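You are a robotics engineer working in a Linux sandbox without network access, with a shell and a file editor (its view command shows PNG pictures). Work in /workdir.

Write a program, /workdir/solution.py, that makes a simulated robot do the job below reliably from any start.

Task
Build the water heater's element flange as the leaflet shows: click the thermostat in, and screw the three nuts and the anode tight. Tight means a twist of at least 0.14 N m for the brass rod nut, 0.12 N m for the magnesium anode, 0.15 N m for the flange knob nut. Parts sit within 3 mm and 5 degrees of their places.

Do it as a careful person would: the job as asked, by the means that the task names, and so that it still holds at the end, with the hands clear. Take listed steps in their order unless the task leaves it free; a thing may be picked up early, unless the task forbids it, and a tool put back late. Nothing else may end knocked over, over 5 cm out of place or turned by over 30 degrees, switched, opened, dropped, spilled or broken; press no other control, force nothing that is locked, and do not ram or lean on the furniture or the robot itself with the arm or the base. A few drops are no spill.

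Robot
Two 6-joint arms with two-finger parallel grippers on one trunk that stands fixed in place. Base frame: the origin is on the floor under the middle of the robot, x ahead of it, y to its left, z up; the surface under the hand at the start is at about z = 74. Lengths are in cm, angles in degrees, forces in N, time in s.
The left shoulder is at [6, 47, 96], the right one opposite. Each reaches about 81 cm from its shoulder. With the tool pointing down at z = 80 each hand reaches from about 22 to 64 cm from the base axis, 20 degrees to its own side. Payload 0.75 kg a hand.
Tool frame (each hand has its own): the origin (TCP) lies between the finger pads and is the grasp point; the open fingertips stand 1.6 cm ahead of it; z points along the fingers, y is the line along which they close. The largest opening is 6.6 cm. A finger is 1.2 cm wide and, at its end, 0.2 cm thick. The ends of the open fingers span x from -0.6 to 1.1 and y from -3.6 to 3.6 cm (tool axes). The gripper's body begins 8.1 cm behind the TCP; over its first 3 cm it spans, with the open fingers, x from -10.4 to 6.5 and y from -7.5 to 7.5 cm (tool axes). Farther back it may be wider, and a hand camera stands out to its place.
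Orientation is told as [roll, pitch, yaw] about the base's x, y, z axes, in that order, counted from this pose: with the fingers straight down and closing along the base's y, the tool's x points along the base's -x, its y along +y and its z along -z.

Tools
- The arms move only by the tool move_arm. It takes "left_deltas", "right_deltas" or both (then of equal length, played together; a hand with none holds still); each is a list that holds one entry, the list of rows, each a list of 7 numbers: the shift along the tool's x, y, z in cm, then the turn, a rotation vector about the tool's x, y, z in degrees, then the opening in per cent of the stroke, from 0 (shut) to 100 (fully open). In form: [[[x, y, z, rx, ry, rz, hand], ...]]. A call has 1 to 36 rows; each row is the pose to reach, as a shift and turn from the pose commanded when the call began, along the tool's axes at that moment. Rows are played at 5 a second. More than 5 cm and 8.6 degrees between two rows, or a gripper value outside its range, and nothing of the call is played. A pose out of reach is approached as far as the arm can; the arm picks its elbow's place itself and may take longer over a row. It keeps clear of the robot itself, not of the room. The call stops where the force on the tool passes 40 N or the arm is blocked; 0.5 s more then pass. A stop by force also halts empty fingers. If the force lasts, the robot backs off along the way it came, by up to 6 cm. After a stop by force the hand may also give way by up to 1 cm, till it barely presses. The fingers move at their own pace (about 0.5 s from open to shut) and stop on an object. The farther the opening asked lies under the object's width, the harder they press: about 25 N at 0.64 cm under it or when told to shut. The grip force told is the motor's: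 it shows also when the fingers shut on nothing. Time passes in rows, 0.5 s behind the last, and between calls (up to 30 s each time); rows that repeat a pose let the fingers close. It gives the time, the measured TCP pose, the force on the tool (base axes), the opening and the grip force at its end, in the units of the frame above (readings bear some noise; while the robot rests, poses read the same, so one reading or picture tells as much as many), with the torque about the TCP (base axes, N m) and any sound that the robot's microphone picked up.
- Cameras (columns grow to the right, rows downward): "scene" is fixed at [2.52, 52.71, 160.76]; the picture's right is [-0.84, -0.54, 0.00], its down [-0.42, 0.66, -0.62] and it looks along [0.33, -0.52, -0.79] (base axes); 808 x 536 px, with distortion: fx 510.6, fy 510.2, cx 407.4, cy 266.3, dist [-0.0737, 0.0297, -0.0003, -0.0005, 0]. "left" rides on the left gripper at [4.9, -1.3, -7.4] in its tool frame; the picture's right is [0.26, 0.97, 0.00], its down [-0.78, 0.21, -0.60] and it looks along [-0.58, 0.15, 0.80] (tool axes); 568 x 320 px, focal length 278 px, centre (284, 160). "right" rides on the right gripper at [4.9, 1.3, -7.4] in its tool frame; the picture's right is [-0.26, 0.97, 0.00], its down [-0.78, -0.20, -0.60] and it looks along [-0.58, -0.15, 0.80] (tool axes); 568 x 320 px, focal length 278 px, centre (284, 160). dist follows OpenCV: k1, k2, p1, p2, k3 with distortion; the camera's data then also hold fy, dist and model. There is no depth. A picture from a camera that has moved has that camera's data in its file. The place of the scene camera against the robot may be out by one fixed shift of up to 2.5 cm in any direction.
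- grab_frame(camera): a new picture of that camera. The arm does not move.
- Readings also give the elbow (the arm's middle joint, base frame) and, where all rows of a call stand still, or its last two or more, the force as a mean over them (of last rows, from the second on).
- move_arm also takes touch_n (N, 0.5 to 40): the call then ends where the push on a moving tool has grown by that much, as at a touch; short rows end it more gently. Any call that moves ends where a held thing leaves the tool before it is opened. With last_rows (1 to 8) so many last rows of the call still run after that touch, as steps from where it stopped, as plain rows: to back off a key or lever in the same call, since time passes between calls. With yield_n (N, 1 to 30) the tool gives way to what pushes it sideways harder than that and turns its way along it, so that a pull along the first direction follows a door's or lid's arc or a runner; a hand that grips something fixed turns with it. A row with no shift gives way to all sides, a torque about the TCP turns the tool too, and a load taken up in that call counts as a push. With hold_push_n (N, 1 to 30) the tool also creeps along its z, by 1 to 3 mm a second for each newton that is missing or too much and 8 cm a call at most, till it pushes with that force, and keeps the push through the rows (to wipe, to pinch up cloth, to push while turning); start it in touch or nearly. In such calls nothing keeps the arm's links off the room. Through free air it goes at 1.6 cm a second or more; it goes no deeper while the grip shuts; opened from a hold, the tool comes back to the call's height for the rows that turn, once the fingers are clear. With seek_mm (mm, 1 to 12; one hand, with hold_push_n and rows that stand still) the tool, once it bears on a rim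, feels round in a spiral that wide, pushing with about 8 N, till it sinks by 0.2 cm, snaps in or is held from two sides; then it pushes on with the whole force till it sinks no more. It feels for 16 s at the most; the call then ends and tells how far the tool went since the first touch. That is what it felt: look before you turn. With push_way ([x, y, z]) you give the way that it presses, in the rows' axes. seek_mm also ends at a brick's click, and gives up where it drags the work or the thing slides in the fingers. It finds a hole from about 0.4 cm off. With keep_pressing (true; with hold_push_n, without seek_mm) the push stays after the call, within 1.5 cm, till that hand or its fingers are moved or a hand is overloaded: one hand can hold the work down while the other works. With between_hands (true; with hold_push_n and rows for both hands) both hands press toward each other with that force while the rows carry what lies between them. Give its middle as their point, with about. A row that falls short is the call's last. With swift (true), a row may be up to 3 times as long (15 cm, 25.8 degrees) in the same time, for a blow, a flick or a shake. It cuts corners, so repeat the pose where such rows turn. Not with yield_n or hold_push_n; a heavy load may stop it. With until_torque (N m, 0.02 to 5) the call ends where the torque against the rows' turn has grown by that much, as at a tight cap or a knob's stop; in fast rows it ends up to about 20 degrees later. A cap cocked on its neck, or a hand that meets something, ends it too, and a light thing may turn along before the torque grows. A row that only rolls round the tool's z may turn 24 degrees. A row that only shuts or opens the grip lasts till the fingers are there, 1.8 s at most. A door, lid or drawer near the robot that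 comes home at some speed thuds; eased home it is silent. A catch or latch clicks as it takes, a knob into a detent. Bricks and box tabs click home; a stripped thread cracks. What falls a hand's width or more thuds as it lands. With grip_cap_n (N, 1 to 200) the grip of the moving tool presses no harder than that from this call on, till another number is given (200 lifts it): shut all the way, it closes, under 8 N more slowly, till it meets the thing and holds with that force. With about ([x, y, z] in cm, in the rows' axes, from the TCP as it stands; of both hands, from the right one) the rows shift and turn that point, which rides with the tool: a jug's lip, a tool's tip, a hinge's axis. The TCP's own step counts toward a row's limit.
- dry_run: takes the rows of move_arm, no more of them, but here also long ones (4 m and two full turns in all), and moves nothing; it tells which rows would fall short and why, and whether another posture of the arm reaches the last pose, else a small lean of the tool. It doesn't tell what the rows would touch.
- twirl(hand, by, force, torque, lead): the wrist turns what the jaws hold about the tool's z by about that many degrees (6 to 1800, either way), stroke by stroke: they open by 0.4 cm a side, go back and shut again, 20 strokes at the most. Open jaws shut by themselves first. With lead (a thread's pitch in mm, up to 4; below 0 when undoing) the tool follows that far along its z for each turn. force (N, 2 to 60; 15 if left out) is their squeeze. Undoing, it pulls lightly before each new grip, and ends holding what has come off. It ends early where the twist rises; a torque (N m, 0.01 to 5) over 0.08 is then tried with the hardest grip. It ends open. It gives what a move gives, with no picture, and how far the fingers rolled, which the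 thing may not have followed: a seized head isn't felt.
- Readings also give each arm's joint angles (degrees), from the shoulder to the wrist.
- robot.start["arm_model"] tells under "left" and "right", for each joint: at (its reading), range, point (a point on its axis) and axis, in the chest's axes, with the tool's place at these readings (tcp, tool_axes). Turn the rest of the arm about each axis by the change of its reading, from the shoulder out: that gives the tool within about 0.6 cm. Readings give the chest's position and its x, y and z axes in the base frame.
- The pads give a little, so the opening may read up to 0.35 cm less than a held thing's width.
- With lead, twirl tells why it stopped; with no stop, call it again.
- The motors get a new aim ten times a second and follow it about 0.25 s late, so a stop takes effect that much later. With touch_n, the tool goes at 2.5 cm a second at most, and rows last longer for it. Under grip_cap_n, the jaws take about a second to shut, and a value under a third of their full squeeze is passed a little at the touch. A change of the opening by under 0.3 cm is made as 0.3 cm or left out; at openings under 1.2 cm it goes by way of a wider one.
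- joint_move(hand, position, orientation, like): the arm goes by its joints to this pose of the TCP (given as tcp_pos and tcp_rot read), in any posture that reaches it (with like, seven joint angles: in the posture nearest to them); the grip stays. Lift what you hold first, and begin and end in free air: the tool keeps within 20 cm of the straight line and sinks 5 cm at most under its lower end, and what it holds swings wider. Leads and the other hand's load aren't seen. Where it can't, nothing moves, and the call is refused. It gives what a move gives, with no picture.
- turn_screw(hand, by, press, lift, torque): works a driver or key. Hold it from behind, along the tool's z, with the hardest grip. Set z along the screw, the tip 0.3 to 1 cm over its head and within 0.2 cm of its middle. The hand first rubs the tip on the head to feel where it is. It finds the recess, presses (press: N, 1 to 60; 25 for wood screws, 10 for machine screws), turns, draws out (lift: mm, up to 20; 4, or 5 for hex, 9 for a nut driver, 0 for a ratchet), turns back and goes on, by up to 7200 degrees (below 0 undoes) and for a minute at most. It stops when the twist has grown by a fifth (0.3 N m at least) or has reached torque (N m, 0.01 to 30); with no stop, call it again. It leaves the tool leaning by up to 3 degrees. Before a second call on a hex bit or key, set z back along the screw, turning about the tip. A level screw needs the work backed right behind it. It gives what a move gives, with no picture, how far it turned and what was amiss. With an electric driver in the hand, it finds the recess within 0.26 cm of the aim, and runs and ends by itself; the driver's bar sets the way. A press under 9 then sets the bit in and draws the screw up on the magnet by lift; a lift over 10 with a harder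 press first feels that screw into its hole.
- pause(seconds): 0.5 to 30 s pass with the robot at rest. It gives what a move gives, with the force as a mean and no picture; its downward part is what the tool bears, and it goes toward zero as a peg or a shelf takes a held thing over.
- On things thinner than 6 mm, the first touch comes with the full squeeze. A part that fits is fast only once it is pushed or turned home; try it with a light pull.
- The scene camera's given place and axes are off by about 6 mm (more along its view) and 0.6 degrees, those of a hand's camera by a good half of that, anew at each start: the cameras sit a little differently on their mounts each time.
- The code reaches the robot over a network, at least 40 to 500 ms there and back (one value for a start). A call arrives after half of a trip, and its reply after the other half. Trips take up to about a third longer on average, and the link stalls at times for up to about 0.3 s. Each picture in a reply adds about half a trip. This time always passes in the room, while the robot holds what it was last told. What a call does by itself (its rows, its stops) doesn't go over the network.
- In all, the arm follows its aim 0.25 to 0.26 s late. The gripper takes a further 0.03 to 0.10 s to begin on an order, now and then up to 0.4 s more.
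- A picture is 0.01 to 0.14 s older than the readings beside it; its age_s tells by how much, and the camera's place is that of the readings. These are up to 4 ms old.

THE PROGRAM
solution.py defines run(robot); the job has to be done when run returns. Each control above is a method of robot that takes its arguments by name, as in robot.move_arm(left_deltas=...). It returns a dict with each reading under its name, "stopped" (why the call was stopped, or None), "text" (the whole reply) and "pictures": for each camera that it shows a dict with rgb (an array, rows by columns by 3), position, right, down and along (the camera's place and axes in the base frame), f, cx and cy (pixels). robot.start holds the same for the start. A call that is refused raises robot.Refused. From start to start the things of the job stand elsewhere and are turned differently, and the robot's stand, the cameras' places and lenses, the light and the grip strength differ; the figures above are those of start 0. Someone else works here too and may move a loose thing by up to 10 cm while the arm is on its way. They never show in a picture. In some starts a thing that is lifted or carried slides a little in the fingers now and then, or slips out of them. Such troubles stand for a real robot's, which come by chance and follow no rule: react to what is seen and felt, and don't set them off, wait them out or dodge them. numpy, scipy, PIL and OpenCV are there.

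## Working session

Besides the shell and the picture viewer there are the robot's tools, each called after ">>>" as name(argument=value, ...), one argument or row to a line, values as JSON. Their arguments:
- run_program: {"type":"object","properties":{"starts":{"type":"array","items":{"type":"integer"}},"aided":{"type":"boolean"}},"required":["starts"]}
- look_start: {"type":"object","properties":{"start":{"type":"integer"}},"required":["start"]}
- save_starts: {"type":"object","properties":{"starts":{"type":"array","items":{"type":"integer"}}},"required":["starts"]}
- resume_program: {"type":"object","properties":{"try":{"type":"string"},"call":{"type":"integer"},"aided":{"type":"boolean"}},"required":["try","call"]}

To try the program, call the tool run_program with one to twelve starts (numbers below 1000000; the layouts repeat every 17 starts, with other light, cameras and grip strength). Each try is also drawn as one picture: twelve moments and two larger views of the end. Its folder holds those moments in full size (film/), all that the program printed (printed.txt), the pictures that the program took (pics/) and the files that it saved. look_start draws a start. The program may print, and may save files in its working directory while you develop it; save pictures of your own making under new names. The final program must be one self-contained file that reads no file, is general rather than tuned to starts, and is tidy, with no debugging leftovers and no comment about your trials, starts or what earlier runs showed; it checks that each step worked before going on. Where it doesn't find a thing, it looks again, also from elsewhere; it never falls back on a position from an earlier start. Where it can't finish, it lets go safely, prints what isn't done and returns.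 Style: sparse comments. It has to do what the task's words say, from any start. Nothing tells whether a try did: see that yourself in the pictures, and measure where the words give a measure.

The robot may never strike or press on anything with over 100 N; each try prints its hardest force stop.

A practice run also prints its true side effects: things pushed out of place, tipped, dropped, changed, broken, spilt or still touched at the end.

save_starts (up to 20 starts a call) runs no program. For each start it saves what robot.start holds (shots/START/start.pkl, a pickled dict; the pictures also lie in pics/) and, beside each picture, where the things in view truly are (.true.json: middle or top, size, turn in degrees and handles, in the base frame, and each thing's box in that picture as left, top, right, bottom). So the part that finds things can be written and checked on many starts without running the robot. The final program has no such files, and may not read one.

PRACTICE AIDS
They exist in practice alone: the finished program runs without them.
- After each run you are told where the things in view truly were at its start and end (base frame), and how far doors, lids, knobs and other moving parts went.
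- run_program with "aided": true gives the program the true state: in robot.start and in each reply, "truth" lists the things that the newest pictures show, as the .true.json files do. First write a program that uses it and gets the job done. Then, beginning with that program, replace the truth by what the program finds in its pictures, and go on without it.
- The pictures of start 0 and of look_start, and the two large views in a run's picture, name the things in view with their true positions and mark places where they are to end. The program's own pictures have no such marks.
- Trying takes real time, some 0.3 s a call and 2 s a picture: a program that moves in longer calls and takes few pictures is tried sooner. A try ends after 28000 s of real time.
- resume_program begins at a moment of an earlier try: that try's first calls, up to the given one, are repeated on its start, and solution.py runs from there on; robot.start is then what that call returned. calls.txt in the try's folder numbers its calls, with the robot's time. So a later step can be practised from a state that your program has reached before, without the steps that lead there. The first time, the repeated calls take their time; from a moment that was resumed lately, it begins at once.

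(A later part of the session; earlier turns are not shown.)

```bash
cd /workdir && wc -l src/* && cat src/60_steps*
```

```text
    93 src/00_head.py
   251 src/10_arm.py
   272 src/20_fit.py
    73 src/25_hand.py
   123 src/30_parts.py
   245 src/40_cell.py
   303 src/45_find.py
   159 src/50_grasp.py
   608 src/60_steps.py
  2127 total


# ---------------------------------------------------------------- handling parts

def at_height(pose, z):
    return pose.shifted((z - pose.p[2]) * UP)


def track(cell, part, views):
    """Follows the held part, which may have slid in the fingers; gives the share of its edges found."""
    start, tool, ends = part.pose, part.parent.tool, []
    sway, near = {"flange": 3, "gasket": 3, "anode": 1}.get(part.kind, 0.3), [start]
    if part.kind == "flange":
        near += [start @ Pose().turned(yaw * UP, np.r_[ROD, 0]) for yaw in (-12, -6, 6, 12)]
    if part.kind == "anode":
        near += [start @ Pose(z * UP) for z in (-0.4, -0.2, 0.2, 0.4)]
    slid = [start.turned(tool.R[:, 1] * angle, tool(PAD)).shifted(tool.R @ [x, 0, z])
            for angle in (0, 10, -10) for x, z in ((0, 0), (0.6, 0), (-0.6, 0), (0, 0.6), (0, -0.6))]
    for poses, tilt, handicap in ((near, sway, 0), (slid, 5, 0.08)):
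        if not ends or max(end[0] for end in ends) < 0.6:
            for pose in poses:
                part.put(pose, part.parent)
                ends.append((cell.fit(part, views, [0.2, 0.2, 0.25, tilt, tilt, 2.5])[1] - handicap, part.pose))
    share, pose = max(ends, key=lambda end: end[0])
    part.put(pose, part.parent)
    if part.kind == "block" and read_grooves(cell, part, views):
        plain, part.solids = part.solids, GROOVED
        cell.fit(part, views, [0.2, 0.2, 0.2, 2, 2, 2], (6, 4, 3, 2, 2))
        part.solids = plain
    return share


def recheck(cell, plan):
    share = track(cell, plan.part, [cell.look(arm) for arm in cell.arms])
    note("check", share, plan.part, plan.goal.step_to(plan.part.pose))
    if share < 0.3 or not plan.grip.holds(plan.arm):
        raise Trouble(f"the {plan.part.kind} does not sit right in the fingers")


def sight(cell, part, arm):
    """A last look at a loose part before the hand goes to it."""
    noted = part.pose
    share = locate(cell, part, [cell.look(arm)], [noted], 0.8)
    note("pre", share, part)
    if share < 0.35:
        part.put(noted)
        raise Trouble(f"the {part.kind} is not where it was")


def pick(cell, plan):
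    """Takes a part from where it lies, or out of the other hand."""
    arm, part, grip, giver = plan.arm, plan.part, plan.grip, plan.part.parent
    note("plan", part.kind, round(plan.score, 2), plan.arm.side, plan.grip.heading, plan.grip.tilt, plan.goal.yaw + plan.grip.heading, plan.goal.p)
    if arm.held:
        raise Trouble(f"the {arm.side} hand is not free")
    cell.mishaps.append(part.middle)
    cell.travel(arm, arm.solve(backed(part.pose @ grip.pose)), grip=grip.opening)
    if giver:
        recheck(cell, giver.plan)
    else:
        sight(cell, part, arm)
        if np.linalg.norm(part.pose.p - plan.start.pose.p) < 1.5:
            plan.start.pose = part.pose
    pose = part.pose @ grip.pose
    arm.glide(pose.shifted(0.9 * UP), pace=1.2)
    arm.come_down(pose)
    arm.squeeze(0)
    note("shut", arm.opening, pose.step_to(arm.tool))
    if not grip.holds(arm):
        arm.squeeze(grip.opening)
        raise Trouble(f"the grip missed the {part.kind}")
    for holder in cell.with_riders(part)[1:]:
        seat(holder, holder.pose)
    part.put(part.pose.shifted(pose.R[:, 1] * (pose.R[:, 1] @ (arm.tool.p - pose.p))), arm)
    arm.held, arm.plan, arm.load = part, plan, FLANGE_WEIGHT * (part.kind == "flange")
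    if giver:
        giver.held = None
        withdraw(giver, giver.plan.grip.opening)
    else:
        arm.glide(arm.tool.shifted(plan.start.lift), pace=0.8, free=False)
    if arm.load:
        axis, pivot = arm.tool.R[:, 1], arm.tool(PAD)
        hang = part.pose(FLANGE_BALANCE) - pivot
        part.put(part.pose.turned(axis * np.degrees(np.arctan2(np.cross(UP, hang) @ axis, -hang[2])), pivot), arm)
    track(cell, part, [cell.look(arm)])
    note("held", part)
    cell.mishaps.pop()


def let_go(cell, arm, pose):
    """Notes that the held part has come to rest at a pose, in its holder if that is there."""
    part, arm.held, arm.load = arm.held, None, 0.0
    part.put(pose)
    part.distance = np.inf
    for holder in cell.parts:
        if holder.kind == HOLDERS.get(part.kind) and np.linalg.norm(holder.pose.p - pose.p) < 1.5:
            holder.put(holder.pose, part)
            holder.seated = False


def withdraw(arm, opening):
    arm.relax()
    arm.squeeze(opening)
    arm.glide(backed(arm.tool), pace=0.8, free=False)


def release(cell, plan, pose):
    let_go(cell, plan.arm, pose)
    persist(cell, lambda: withdraw(plan.arm, plan.grip.opening), 2)


def set_down(cell, plan, goal):
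    arm, part = plan.arm, plan.part
    if part.kind == "anode":
        plan.goal = goal
        thread_on(cell, plan, CUP_TOP - 1, 0.3, below=-3, distance=32, sway=0.4)
        lower(plan, 0)
    else:
        cell.travel(arm, arm.solve(goal.shifted(plan.start.rise * UP) @ plan.grip.pose))
        track(cell, part, [cell.look(arm)])
        note("carried", part)
        arm.glide(goal.shifted(0.9 * UP) @ part.local.inv, pace=1.2)
        arm.come_down(goal.shifted(-0.15 * UP) @ part.local.inv)
    release(cell, plan, goal)


def reach_behind_anode(cell, kind, goal, entry):
    """Has the left hand hold the anode while a part that it is in the way of is moved into the open."""
    left, right = cell.arms
    meeting = Pose(cell.origin.inv([32, 0, BOARD_HEIGHT + 8]), rot_z(50))

    def pass_on(cell, plan):
        if plan.arm is right:
            cell.travel(right, right.solve(plan.goal @ plan.grip.pose))
            aside = copy.copy(plan)
            aside.arm, aside.grip = left, Grip(plan.grip.heading - 90, 65, 9.5 * UP, plan.grip.width, 0)
            pick(cell, aside)
        cell.travel(left, REST)

    def move_part():
        if not right.held:
            part = inspect(cell, kind, goal)
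            move = stopover(cell, Access(cell, part, part.pose), Access(cell, part, goal, entry + 3.2 - goal.p[2]), 0.1)
            if not move:
                raise Trouble(f"no grip for the {kind}")
            pick(cell, move)
        set_down(cell, right.plan, right.plan.goal)

    def put_back(cell, plan):
        if plan.arm is left:
            cell.travel(left, left.solve(taking.goal @ plan.grip.pose))
            pick(cell, taking)
        set_down(cell, right.plan, right.plan.start.pose)

    install(cell, "anode", meeting, meeting.p[2], pass_on)
    taking = right.plan
    try:
        persist(cell, move_part, 4)
    finally:
        install(cell, "anode", meeting, CUP_TOP, put_back)


def fetch(cell, kind, goal, entry):
    """Takes a part in a grip that serves at its goal, setting it down on the way if none does."""
    for stopovers in range(4):
        part = inspect(cell, kind, goal)
        note("seen", part.trust, part, part.pose.p)
        start, end = Access(cell, part, part.pose), Access(cell, part, goal, entry + 3.2 - goal.p[2])
        plan = Plan(start, end, 0.1)
        if plan.score < 0.4 and stopovers < 2 and kind != "anode":
            move = stopover(cell, start, end, plan.score + 0.15 * bool(plan.arm))
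            if move:
                pick(cell, move)
                set_down(cell, move, move.goal)
                continue
            if not plan.arm and any(np.linalg.norm(anode.pose.p - part.middle) < 10 for anode in cell.loose("anode")):
                reach_behind_anode(cell, kind, goal, entry)
                continue
        if not plan.arm:
            cell.mishaps.append(part.middle)
            break
        plan.entry = entry
        pick(cell, plan)
        return plan
    raise Trouble(f"no grip for the {kind}")


def watch(cell, arm, path, part, pose, below, distance):
    """Takes an arm to the start of a path, and the other hand's camera to see the part from the side."""
    watcher = cell.other(arm)
    cell.make_way(arm, path)
    cell.travel(arm, path[0])
    heading = bearing(arm.tool.R[:, 2]) + watcher.sign * 90
    cell.travel(watcher, cell.find_view(watcher, part, pose, pose.p - below * UP, heading, 25, distance, path), grip=FULL_OPENING)


def bring_over(cell, plan, above, below, distance):
    path = [plan.arm.solve(pose @ plan.grip.pose) for pose in (above.shifted(2.5 * UP), plan.goal, plan.goal.toward(above, 0.5))]
    watch(cell, plan.arm, path, plan.part, above, below, distance)


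def line_up(cell, plan, above, tolerance=0.1, sway=1.0):
    """Brings the held part to a pose, as both cameras see it."""
    arm, part = plan.arm, plan.part
    mouth = np.r_[ROD, 0] * bool(arm.load)
    recheck(cell, plan)
    for attempt in range(4):
        # The flange swings about the line between the pads, which no turn of the hand can mend.
        swing = arm.tool.R[:, 1] * (above.step_to(part.pose)[3:] @ arm.tool.R[:, 1]) * bool(arm.load)
        arm.settle(above.turned(swing, above(mouth)) @ part.local.inv, 0.7 * tolerance, part.local(mouth), sway)
        recheck(cell, plan)
        miss, skew = (part.pose(mouth) - above(mouth))[:2], above.step_to(part.pose)[3:] - swing
        if np.linalg.norm(miss) < tolerance * (1 + attempt / 2) and np.abs(skew).max() < 1.5:
            break


def let_down(plan, z, aside=(0, 0, 0)):
    """Sinks the held part to a height by a pure shift; gives how far above it the part stays."""
    way = (z - plan.part.pose.p[2]) * UP + aside
    plan.arm.slide(*np.linspace(0 * way, way, int(abs(way[2]) / 0.35) + 2)[1:])
    return plan.part.pose.p[2] - z


def thread_on(cell, plan, entry, depth, below=-0.8, distance=15, sway=1.0):
    """Lowers the part onto the rod, stud or hole that it meets at the height entry."""
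    arm, part, above = plan.arm, plan.part, at_height(plan.goal, entry + 0.7)
    bring_over(cell, plan, above, below, distance)
    for aside in ((0, 0), (0, 0), (0.13, 0), (-0.07, 0.12), (-0.07, -0.12), (0, 0)):
        line_up(cell, plan, above.shifted([*aside, 0]), sway=sway)
        let_down(plan, entry - 0.7)
        note("plain", plan.goal.step_to(part.pose), state(arm))
        if part.kind != "block":
            arm.bear_down(3)
        recheck(cell, plan)
        if part.pose.p[2] < entry - depth and np.linalg.norm((part.pose.p - plan.goal.p)[:2]) < 0.5:
            return
        arm.glide(above.shifted(UP) @ part.local.inv, pace=0.6, free=False)
    raise Trouble(f"the {part.kind} does not go on")


def lower(plan, z, yaw=0.0, mend=0.0):
    """Runs the held part along its guide to a height, less a share of what the arm is off by; gives how far above it stays."""
    arm, part = plan.arm, plan.part
    goal, miss = plan.goal.turned(yaw * UP, plan.goal([*ROD, 0])), arm.tool_at(arm.aim).step_to(arm.tool)
    heights = np.linspace(part.pose.p[2], z, int(abs(part.pose.p[2] - z) / 0.7) + 2)[1:]
    arm.play([arm.solve((at_height(goal, h) @ part.local.inv).nudged(-mend * miss)) for h in heights], pace=1, free=False)
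    note("lower", z, yaw, plan.goal.step_to(part.pose), (part.pose(np.r_[ROD, 11]) - np.r_[ROD, 0])[:2], state(arm))
    return part.pose.p[2] - z


def seat(part, pose):
    part.put(pose)
    part.seated = True


def confirm(cell, plan, goal):
    """Checks that the part has come to rest at its goal; one that has caught on the way is taken again."""
    part, watcher = plan.part, cell.other(plan.arm)
    for aside in (None, 30, -30):
        if aside:
            cell.travel(watcher, cell.find_view(watcher, part, goal, goal.p, watcher.sign * 50 + aside, 10, 28))
        views, ends = [cell.look(arm) for arm in cell.arms], []
        for rise in (0, 0.5, 1, 1.6):
            part.put(goal.shifted(rise * UP))
            hits, share = cell.fit(part, views, [0.15, 0.15, 0.3, 1 + 3 * rise, 1 + 3 * rise, 2])
            ends.append((share * hits / (hits + 4) - 0.08 * bool(rise), part.pose))
        share, pose = max(ends, key=lambda end: end[0])
        part.put(pose)
        note("placed", share, part, goal.step_to(part.pose))
        if share > 0.42 and np.linalg.norm(pose.p - goal.p) < 0.4 and pose.lean < 3.5:
            return
    if share > 0.4:
        pick(cell, plan)
    raise Trouble(f"the {part.kind} is not in its place")


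def click_thermostat(cell, plan):
    arm = plan.arm
    thread_on(cell, plan, SOCKET_TOP, 0.15)
    for force in (10, 15, 20, 25, 30):
        with contextlib.suppress(Trouble):
            arm.bear_down(force)
        note("click", force, plan.goal.step_to(plan.part.pose), state(arm))
        if cell.clicked:
            release(cell, plan, plan.goal)
            return seat(plan.part, plan.goal)
    raise Trouble("the thermostat did not click")


def stack_block(cell, plan):
    thread_on(cell, plan, ROD_TOP, 0.3)
    if lower(plan, plan.goal.p[2] - 0.3) > 0.5:
        plan.arm.bear_down(4)
    release(cell, plan, plan.goal)
    confirm(cell, plan, plan.goal)
    seat(plan.part, plan.goal)


def fit_flange(cell, plan):
    arm, part, axis = plan.arm, plan.part, np.r_[ROD, 0]
    bring_over(cell, plan, at_height(plan.goal, 18.8), 2, 28)
    line_up(cell, plan, at_height(plan.goal, 18.8), 0.15)
    plumb = (plan.goal(axis) - part.pose(axis + 13.6 * UP)) * [1, 1, 0]
    let_down(plan, 16.0)
    let_down(plan, 14.4, plumb)
    # It has to pass the top block, the thermostat's stem and the studs in turn.
    for z in (14.2, 11.7, 9.0, 6.2, 4.1):
        recheck(cell, plan)
        high = let_down(plan, z) if z < STUD_TOP else lower(plan, z, mend=0.8 * (z < 11))
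        note("high", high, plan.goal.step_to(part.pose), (part.pose(np.r_[ROD, 11]) - np.r_[ROD, 0])[:2], state(arm))
        for yaw in (2.5, -2.5, 0, 5, -5, 0):
            if high < 0.75:
                break
            if not yaw:
                lower(plan, part.pose.p[2] + 1.5)
                recheck(cell, plan)
            high = lower(plan, z, yaw)
        if high >= 0.75:
            raise Trouble("the flange does not go down")
    # It slides the last millimetres by itself; pressed home, it would lever the thermostat out by its stem.
    arm.squeeze(plan.grip.opening)
    release(cell, plan, plan.goal)
    confirm(cell, plan, plan.goal)
    seat(part, Pose([*part.pose.p[:2], SHOULDER_TOP], rot_z(part.pose.yaw)))
    part.datum = True


def fit_gasket(cell, plan):
    arm, part = plan.arm, plan.part
    wide, goal = plan.goal.shifted([-0.34, -0.2, 0]), at_height(plan.goal, GASKET_SEAT)
    bring_over(cell, plan, at_height(wide, 20), 5, 28)
    line_up(cell, plan, at_height(wide, 20), 0.25)
    arm.glide(at_height(wide, 7) @ part.local.inv, pace=1.2, free=False)
    line_up(cell, plan, at_height(goal, 5.4), 0.1, 0.2)
    let_down(plan, 4.2)
    recheck(cell, plan)
    release(cell, plan, goal)
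    confirm(cell, plan, goal)
    seat(part, goal)


# ---------------------------------------------------------------- turning parts on their threads

# For each kind: the heights where it meets its thread, is caught by it and is home, the pitch, and the force
# to rub it round with. The anode stands too tall for that.
THREADS = {"nut": (ROD_TOP, 17.17, 16.6, 0.1, 3.2), "knob": (5.3, 4.57, 3.81, 0.125, 3.0), "anode": (5.95, 5.53, 5.03, 0.125, 0)}
TIGHT, STOP_TORQUE = {"nut": 0.14, "knob": 0.15, "anode": 0.12}, 0.2  # N m


class Strokes:
    """The arm and grips with the longest free swing round a part on its thread."""

    def __init__(self, cell, part):
        self.cell, self.part, self.axis, self.bias, best = cell, part, part.pose.p[:2], np.zeros(3), 0
        self.caught, self.home, self.pitch, self.force = THREADS[part.kind][1:]
        most = 8 if self.force else 11
        for arm, family in itertools.product(cell.arms, grips(part.kind)):
            run = []
            for grip in family if family[0].tilt < 60 else []:
                poses = [Pose([*self.axis, z]) @ grip.pose for z in (self.home, self.caught)]
                room = roominess(cell, arm, part, poses, grip)
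                run = (run + [room])[-most:] if room > 0.35 else []
                if len(run) > 2 and sum(run) - 8 * grip.cost > best:
                    best, self.arm, self.grip, self.swing = sum(run) - 8 * grip.cost, arm, grip, 10 * (len(run) - 1)
        if not best:
            raise Trouble(f"no room to turn the {part.kind}")
        self.at = self.swing / 2

    def pose(self, turned):
        return Pose(self.part.pose.p, rot_z(-turned)) @ self.grip.pose

    def path(self, start, end, step=7.5):
        angles = np.linspace(start, end, int(np.ceil(abs(end - start) / step)) + 1)
        return [self.arm.solve(self.pose(a).shifted(self.bias)) for a in angles]

    def swing_to(self, turned):
        self.arm.play(self.path(self.at, turned), pace=3.6, grip=self.grip.opening)
        self.at = turned

    def begin(self):
        arm, part, pose = self.arm, self.part, self.pose(self.at)
        watch(self.cell, arm, [arm.solve(backed(pose))] + self.path(0, self.swing, 20), part, part.pose, part.pose.p[2] / 3, 24)
        arm.squeeze(self.grip.opening)
        self.measure()
        pose = self.pose(self.at)
        arm.glide(pose.shifted(0.6 * UP), pace=1.2)
        arm.glide(pose, pace=0.4)

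    def measure(self):
        """Looks where the part stands now; the carrier may have crept, a little or far."""
        cell, part, noted = self.cell, self.part, self.part.pose.p[:2]
        for creep in (0.1, 0.5, 1.0):
            cell.loosen(creep)
            views, ends = [cell.look(cell.other(self.arm)), cell.look(self.arm)], []
            for axis, z in itertools.product((self.axis, noted), np.linspace(self.home, self.caught, 4)):
                part.put(Pose([*axis, z]))
                ends.append((cell.fit(part, views, [0.15, 0.15, 0.3, 0.3, 0.3, 0.1])[1], *part.pose.p))
            part.trust, *seen = max(ends)
            part.put(Pose(seen)); cell.fit(part, views, [0.01]*6, (2,))  # DEBUG
            note("turns", part.trust, part, part.pose.p, *[v.score[:2] for v in views], self.bias, cell.errors[36:])
            if part.trust > 0.3 and np.linalg.norm(seen[:2] - self.axis) < 0.8 and seen[2] < self.caught + 0.4:
                return part.put(Pose(seen))
            part.put(Pose([*self.axis, self.caught]))
        part.trust = 0.0
        raise Trouble(f"the {part.kind} does not show on its thread")

    def turns_left(self):
        """Sets the hand right on the part, and tells from its height how many turns it has to go."""
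        if self.at != self.swing / 2:
            self.swing_to(self.swing / 2)
        self.bias += 0.7 * (self.pose(self.at).p - self.arm.tool.p)
        self.measure()
        return (self.part.pose.p[2] - self.home) / self.pitch

    def rub(self, turns):
        """Spins the loose part by drawing each finger along it in turn."""
        arm = self.arm
        self.part.put(at_height(self.part.pose, max(self.home, self.part.pose.p[2] - turns * self.pitch / 2)))
        pose = self.pose(self.at).shifted(self.bias)
        ahead = unit(pose.R[:, 2] * [1, 1, 0])
        left = np.cross(UP, ahead)
        loop = [(-1, -1), (0, -1), (1, -1), (1, 0), (1, 1), (0, 1), (-1, 1), (-1, 0)]
        path = [arm.strained(arm.solve(pose.shifted((1.2 * a + 0.35) * ahead + 0.25 * b * left)), self.force * b * left)
                for a, b in loop]
        arm.play(path * round(3.5 * turns) + [arm.solve(pose)], pace=1.5, grip=self.grip.width + 0.5, free=False)
        self.cell.loosen(0.2)

    def torque(self):
        """The twist about the part's axis as the motors tell it, the joints' friction included."""
        arm = self.arm
        force, moment = (vec(*arm.reply[arm.side + name]) for name in ("_ft_force", "_moment"))
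        return (moment + np.cross(force, arm.tool.R @ PAD / 100))[2]

    def friction(self):
        """What a stroke reads with open fingers."""
        self.swing_to(0)
        self.swing_to(self.swing)
        note("idle", self.torque(), state(self.arm))
        return self.torque()

    def twist(self, angle, **limit):
        """One stroke with the hardest grip; gives the twist at its end, or None if the limit stopped it."""
        arm = self.arm
        self.swing_to(0)
        arm.squeeze(0)
        if not self.grip.holds(arm):
            raise Trouble(f"the grip missed the {self.part.kind}")
        try:
            arm.play(self.path(0, angle, 5), pace=4, free=False, **limit)
        except Trouble:
            if "torque grew" not in str(arm.reply["stopped"]):
                raise
        stopped, torque, self.at = arm.reply["stopped"], self.torque(), wrap(self.grip.heading - bearing(arm.tool.R[:, 2]))
        note("twist", torque, self.at, self.pose(self.at).step_to(arm.tool)[:3], state(arm), bool(stopped))
        if stopped:
            arm.relax()
        arm.squeeze(self.grip.opening)
        return None if stopped else torque


def screw_home(cell, part):
    strokes = Strokes(cell, part)
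    note("strokes", strokes.arm.side, strokes.grip.heading, strokes.swing, strokes.grip.tilt)
    strokes.begin()
    turns, idle = strokes.turns_left(), 0
    while strokes.force and turns > 0.6 and idle < 2:
        strokes.rub(min(turns + 0.3, 3))
        before, turns = turns, strokes.turns_left()
        idle += before - turns < 0.4
    # On a tight part the stroke stops at its limit, or the fingers slip at a twist well above that of a free stroke.
    free, signs = [strokes.friction()], 0
    for count in range(1, int((max(turns, 0) + 3) * 360 / strokes.swing)):
        torque = strokes.twist(strokes.swing, until_torque=STOP_TORQUE)
        if torque is None:
            signs += 2
        elif torque > np.median(free) + TIGHT[part.kind] and turns < 2:
            signs += 1
        else:
            free.append(torque)
        if signs >= 3:
            break
        if count % 3 == 0:
            turns = strokes.turns_left()
    # A stop jerks the hand back, so the last stroke has no limit.
    strokes.twist(min(strokes.swing, 45))
    if strokes.turns_left() > 2 or not signs:
        raise Trouble(f"the {part.kind} does not get tight")
    strokes.arm.glide(backed(strokes.arm.tool), pace=0.8)


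def start_thread(cell, plan):
    entry, caught = THREADS[plan.part.kind][:2]
    options = {"below": -4, "distance": 22, "sway": 0.4} if plan.part.kind == "anode" else {}
    thread_on(cell, plan, entry, entry - caught - 0.26, **options)
    release(cell, plan, plan.goal)
    seat(plan.part, Pose(plan.goal.p))


# ---------------------------------------------------------------- the job

def recover(cell, keep):
    """Gets both hands clear after a mishap; a part still held is kept, or put back where it came from."""
    for arm in cell.arms:
        plan, part = arm.plan, arm.held
        if part:
            arm.relax()
            if not plan.grip.holds(arm):
                let_go(cell, arm, resting(part, part.middle, rot_z(part.pose.yaw)))
        if arm.held:
            clear = plan.entry + 1.5 if np.linalg.norm((part.pose.p - plan.goal.p)[:2]) < 3 else plan.start.rise
            arm.glide(arm.tool.shifted(max(0.1, clear - part.pose.p[2]) * UP), pace=0.8, free=False)
            if not keep and part.kind not in HOLDERS:
                set_down(cell, plan, plan.start.pose)
        elif cell.gaps(arm, [arm.q]).min() < 1.5:
            withdraw(arm, max(arm.grip, arm.opening + 1))


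def persist(cell, action, attempts=6):
    for attempt in range(1, attempts + 1):
        try:
            return action()
        except FAULTS as trouble:
            print(f"Attempt {attempt}: {trouble}")
            note("TROUBLE", str(trouble)); snapshot(cell)
            cell.loosen(0.6)
            for _ in range(3):
                try:
                    recover(cell, keep=attempt % 2)
                    if isinstance(trouble, Bump):
                        take_stock(cell, scene(cell))
                    break
                except FAULTS as further:
                    print(f"While backing off: {further}")
    raise Trouble("too many mishaps")


def install(cell, kind, goal, entry, mount):
    """Fetches a part and mounts it at its goal, where it meets the work at the height entry."""
    def attempt():
        plan = next((arm.plan for arm in cell.arms if arm.held and arm.held.kind == kind), None)
        if plan and not plan.entry:
            set_down(cell, plan, plan.goal)
        if not (plan and plan.entry):
            plan = fetch(cell, kind, goal, entry)
        plan.entry = entry
        mount(cell, plan)
        return plan.part

    return persist(cell, attempt)


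def on_work(cell, kind, place, z):
    """The pose at a height over a place on a seated part."""
    return at_height(next(part for part in cell.parts if part.kind == kind and part.seated).pose @ Pose([*place, 0]), z)


def screw_on(cell, kind, place):
    entry, caught = THREADS[kind][:2]
    for _ in range(2):
        goal = Pose(on_work(cell, "flange" if kind == "anode" else "carrier", place, caught).p, rot_z(90))
        part, errors = install(cell, kind, goal, entry, start_thread), cell.errors.copy()
        try:
            return persist(cell, lambda: screw_home(cell, part), 3)
        except Trouble:
            if part.trust:
                raise
            cell.parts.remove(part)
        finally:
            cell.follow_carrier(errors)
    raise Trouble(f"the {kind} does not stay on its thread")


def leaflet(cell):
    """The steps of the job, each with what it is to bring about."""
    blocks = [Pose([*ROD, PEDESTAL_TOP + level * BLOCK_HEIGHT]) for level in range(5)]
    return [("finding the carrier", lambda: persist(cell, lambda: survey(cell), 2)),
            ("thermostat", lambda: install(cell, "thermostat", Pose([*SOCKET, 1.0]), SOCKET_TOP, click_thermostat)),
            *[(f"block {n}", functools.partial(install, cell, "block", goal, ROD_TOP, stack_block))
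              for n, goal in enumerate(blocks, 1)],
            ("rod nut", lambda: screw_on(cell, "nut", ROD)),
            ("flange", lambda: install(cell, "flange", on_work(cell, "carrier", (0, 0), SHOULDER_TOP), 18.1, fit_flange)),
            ("gasket", lambda: install(cell, "gasket", on_work(cell, "flange", (0, 0), 4.45), 19.1, fit_gasket)),
            *[(f"knob nut {n}", functools.partial(screw_on, cell, "knob", stud)) for n, stud in enumerate(STUDS, 1)],
            ("anode", lambda: screw_on(cell, "anode", BOSS))]


def stand_clear(cell, arm):
    if arm.held:
        set_down(cell, arm.plan, arm.plan.start.pose)
    cell.travel(arm, REST)


def run(robot):
    cell = Cell(robot)
    steps = leaflet(cell)
    try:
        while steps:
            steps[0][1]()
            steps.pop(0)
    except Trouble as trouble:
        print(f"Giving up: {trouble}")
    for arm in cell.arms:
        with contextlib.suppress(Trouble):
            persist(cell, lambda: stand_clear(cell, arm), 3)
    missing = [name for name, _ in steps]
    if not cell.clicked and "thermostat" not in missing:
        missing.append("thermostat (it has popped out of its catch)")
    print("Not done: " + ", ".join(missing) if missing else "The element flange is built.")
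```

```bash
cd /workdir && cat src/50_grasp*
```

```text
# ---------------------------------------------------------------- choosing grips

PAD = vec(0.3, 0, 1.0)  # the spot of the finger that is set on a part
HEADINGS = range(-180, 180, 10)
# For each kind: its width, the heights to hold it at and the tilts of the tool, the best first.
HOLDS = {"thermostat": (2.6, [1.8], (36, 30, 43, 50, 56)), "block": (4.6, [1.35, 2.0], (42, 35, 48, 53, 26, 15, 5)),
         "nut": (2.45, [1.15], (40, 32, 48, 55, 22, 10)), "knob": (2.55, [1.7, 2.2], (42, 34, 50, 57, 24, 10)),
         "flange": (5.3, [12.4], (82, 75, 90, 68, 60, 50, 35, 20, 5)), "gasket": (0.95, [1.35], (42, 48, 53, 35, 25)),
         "anode": (2.1, [17.2], (40, 48, 32, 56, 24))}
SYMMETRY = {"thermostat": 360, "flange": 360, "block": 45}  # the least turn that leaves a part the same
ROLLERS = {"block": 1.3, "knob": 1.3, "nut": 0.85}  # what may lie on its side, with the middle of its rim


class Grip:
    """A way to hold a part: the tool's pose in the part's frame, and the part's width there."""

    def __init__(self, heading, tilt, spot, width, cost):
        R = tool_turn(heading, tilt)
        self.pose = Pose(spot - R @ PAD, R)
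        self.heading, self.tilt, self.width, self.cost = heading, tilt, width, cost
        self.opening = min(FULL_OPENING, width + (1.1 if width < 1.5 else 1.5))

    def holds(self, arm):
        return abs(arm.opening + 0.1 - self.width) < 0.45


@functools.lru_cache
def grips(kind):
    """Families of grips that differ in their heading alone."""
    width, heights, tilts = HOLDS[kind]
    axis, asides = ROD if kind == "flange" else vec(0, 0), (5.12, -5.12) if kind == "gasket" else (0,)
    headings, widths = ((0, 90, 180, -90), (2.6, 2, 2.6, 2)) if kind == "thermostat" else (HEADINGS, [width] * 36)
    holds = [(height, tilt, 0.06 * i + 0.03 * j) for i, height in enumerate(heights) for j, tilt in enumerate(tilts)]
    if kind in ROLLERS:
        holds += [(ROLLERS[kind], tilt, 0.25) for tilt in (70, 90, 110, 122, 135)]
    skew = 0.12 * np.abs(np.sin(np.radians(headings))) * (kind == "flange")
    families = [[Grip(h, tilt, rot_z(h) @ [0, aside, height] + [*axis, 0], w, cost + extra)
                 for h, w, extra in zip(headings, widths, skew)] for height, tilt, cost in holds for aside in asides]
    if kind == "flange":
        flange, hand = Part(kind, Pose()), hand_balls(FULL_OPENING, 1)
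        families = [[grip for grip in family
                     if min(flange.gap(moved(hand, tool)).min() for tool in (grip.pose, backed(grip.pose))) > 0.45]
                    for family in families]
    return [family for family in families if family]


def backed(tool):
    return tool.shifted(0.8 * UP - 3.5 * tool.R[:, 2])


def roominess(cell, arm, part, poses, grip):
    """About 1 where the hand, open and shut, has room and reach to spare at all the poses, below 0 where it has none."""
    path = np.array([arm.solve(pose) for pose in poses])
    slack = arm.slack(path)
    if slack < 0 or np.abs(np.diff(path, axis=0)).max(initial=0) > 60:
        return -1.0
    # Under a load, the friction of a nearly straight arm reads as a force that stops it.
    room = min(0.4 + slack / 30, (path[:, 2].min() - 50) / 30 if part.kind == "flange" else 1.0, 1.0)
    for opening in (grip.opening, grip.width):
        if room > 0:
            gaps, hand = cell.gaps(arm, path, opening, [part], loaded=False), hand_balls(opening, arm.sign)
            from_tips = np.linalg.norm(hand[:, :3] - [0, 0, 1.7], axis=1) - opening / 2
            wanted = np.r_[np.clip(0.15 + 0.11 * from_tips, 0.25, 1.2), np.full(gaps.shape[1] - len(hand), 1.5)]
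            room = min(room, (gaps / wanted).min() * 1.3 - 0.3)
    return room - np.abs(path[0, 3::2]).sum() / 1500


class Access:
    """How well each grip serves to lift a part by rise from a pose, or to lower it there."""

    def __init__(self, cell, part, pose, rise=None):
        self.cell, self.part, self.pose, self.known = cell, part, pose, {}
        self.rise = rise or (6.5 if part.kind == "anode" else 3.0)
        # The lift slants away from what overhangs the part: the robot's platform, or the flange in its place.
        skin = pose(part.skin)
        self.lift = vec(np.clip(cell.platform_edge + 2.2 - skin[:, 0].min(), 0, 1.8), 0, self.rise)
        for roof in cell.parts:
            if roof.kind == "flange" and roof.seated and skin[:, 2].max() < SHOULDER_TOP:
                outward = (skin - roof.pose.p) * [1, 1, 0]
                self.lift += unit(outward.mean(0)) * np.clip(3 * (roof.radius + 0.4 - np.linalg.norm(outward, axis=1).min()), 0, 5)

    def rate(self, arm, grip):
        tool = self.pose @ grip.pose
        poses = [backed(tool), tool.shifted(0.9 * UP), tool, tool.shifted(self.lift / 2), tool.shifted(self.lift)]
        # The anode's pose tells by its yaw from where to hold it, so that the other hand's camera can see it.
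        askew = abs(grip.heading) / 150 * (self.part.kind == "anode")
        bumps = sum(np.linalg.norm(step[:2]) < 1.5 and np.linalg.norm(step[3:]) < 8 for step in map(tool.step_to, arm.bumps))
        return (roominess(self.cell, arm, self.part, poses, grip) - grip.cost - askew) * 0.75 ** bumps

    def ratings(self, arm, family):
        if (arm, family[0]) not in self.known:
            self.known[arm, family[0]] = vec(*[self.rate(arm, grip) for grip in family])
        return self.known[arm, family[0]]


def carrying(arm, grip, start, end):
    """Above 1 where the shoulder lifts the flange with ease, and it stays about upright on its way."""
    a, b = (arm.solve(access.pose.shifted(access.lift) @ grip.pose) for access in (start, end))
    weight, lever = arm.weight(a)
    lean = max((arm.tool_at(q) @ grip.pose.inv).lean for q in np.linspace(a, b, 7))
    return min((SHOULDER_TORQUE - weight[1] - FLANGE_WEIGHT * lever[1]) / 0.8, 1.3 - lean / 20)


class Plan:
    """The best arm and grip to carry a part from one pose to another."""

    def __init__(self, start, end, least=0.0):
        self.score, self.part, self.start, self.arm, self.entry = least, start.part, start, None, 0.0
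        for arm, family in itertools.product(start.cell.arms, grips(self.part.kind)):
            if 1 - family[0].cost <= self.score or any(access.ratings(arm, family).max() <= self.score
                                                       for access in sorted((start, end), key=lambda a: -len(a.known))):
                continue
            takes, puts = start.ratings(arm, family), end.ratings(arm, family)
            if self.part.kind == "flange":
                takes = vec(*[min(take, carrying(arm, grip, start, end)) if min(take, put) > self.score else -1
                              for grip, take, put in zip(family, takes, puts)])
            headings = vec(*[grip.heading for grip in family])
            turns = headings - headings[:, None]
            odd = wrap(turns, SYMMETRY.get(self.part.kind, 10))
            scores = np.where(np.abs(odd) <= 5, np.minimum(takes[:, None], puts), -1)
            i, j = np.unravel_index((scores + 0.01 * (takes[:, None] + puts)).argmax(), scores.shape)
            if scores[i, j] > self.score:
                self.score, self.arm, self.grip = scores[i, j], arm, family[i]
                self.goal = end.pose @ Pose(R=rot_z(turns[i, j] - odd[i, j]))


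def free_places(cell, part, goal):
    """Places on the board with room round them, those that lie best between the part and its goal first."""
    others, places, chosen = cell.besides([part]), [], []
    for x, y in itertools.product(np.arange(-18 + part.radius, 13 - part.radius, 2), np.arange(-36, 37, 2)):
        balls = part.balls(Pose([x, y, 0]))
        room = min(other.gap(balls).min() for other in others)
        if room > 1.5 and not any(Part(part.kind, Pose([x, y, 0])).clashes(other) for other in others):
            detour = np.hypot(x - part.middle[0], y - part.middle[1]) + 1.5 * np.hypot(x - goal.p[0], y - goal.p[1])
            places.append((detour + x - 4 * min(room, 5), x, y))
    for _, x, y in sorted(places):
        if all(np.hypot(x - u, y - v) > 5 for u, v, _ in chosen):
            chosen.append(vec(x, y, 0))
    return chosen[:12]


def stopover(cell, start, end, least):
    """A move to a place on the board from which the part has a better way to its goal, or None."""
    part, best = start.part, None
    turns = [rot_z(yaw) for yaw in range(0, 360, 30)]
    if SYMMETRY.get(part.kind) != 360:
        turns = turns[:1] + [R @ rot_y(90) for R in turns if part.pose.lean > 60]
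    for place in free_places(cell, part, end.pose):
        for R in turns:
            middle = Access(cell, part, resting(part, place, R))
            first = Plan(start, middle, least)
            second = first.arm and Plan(middle, end, least)
            if second and second.arm:
                best, least = first, min(first.score, second.score)
        if least > 0.55:
            break
    return best
```

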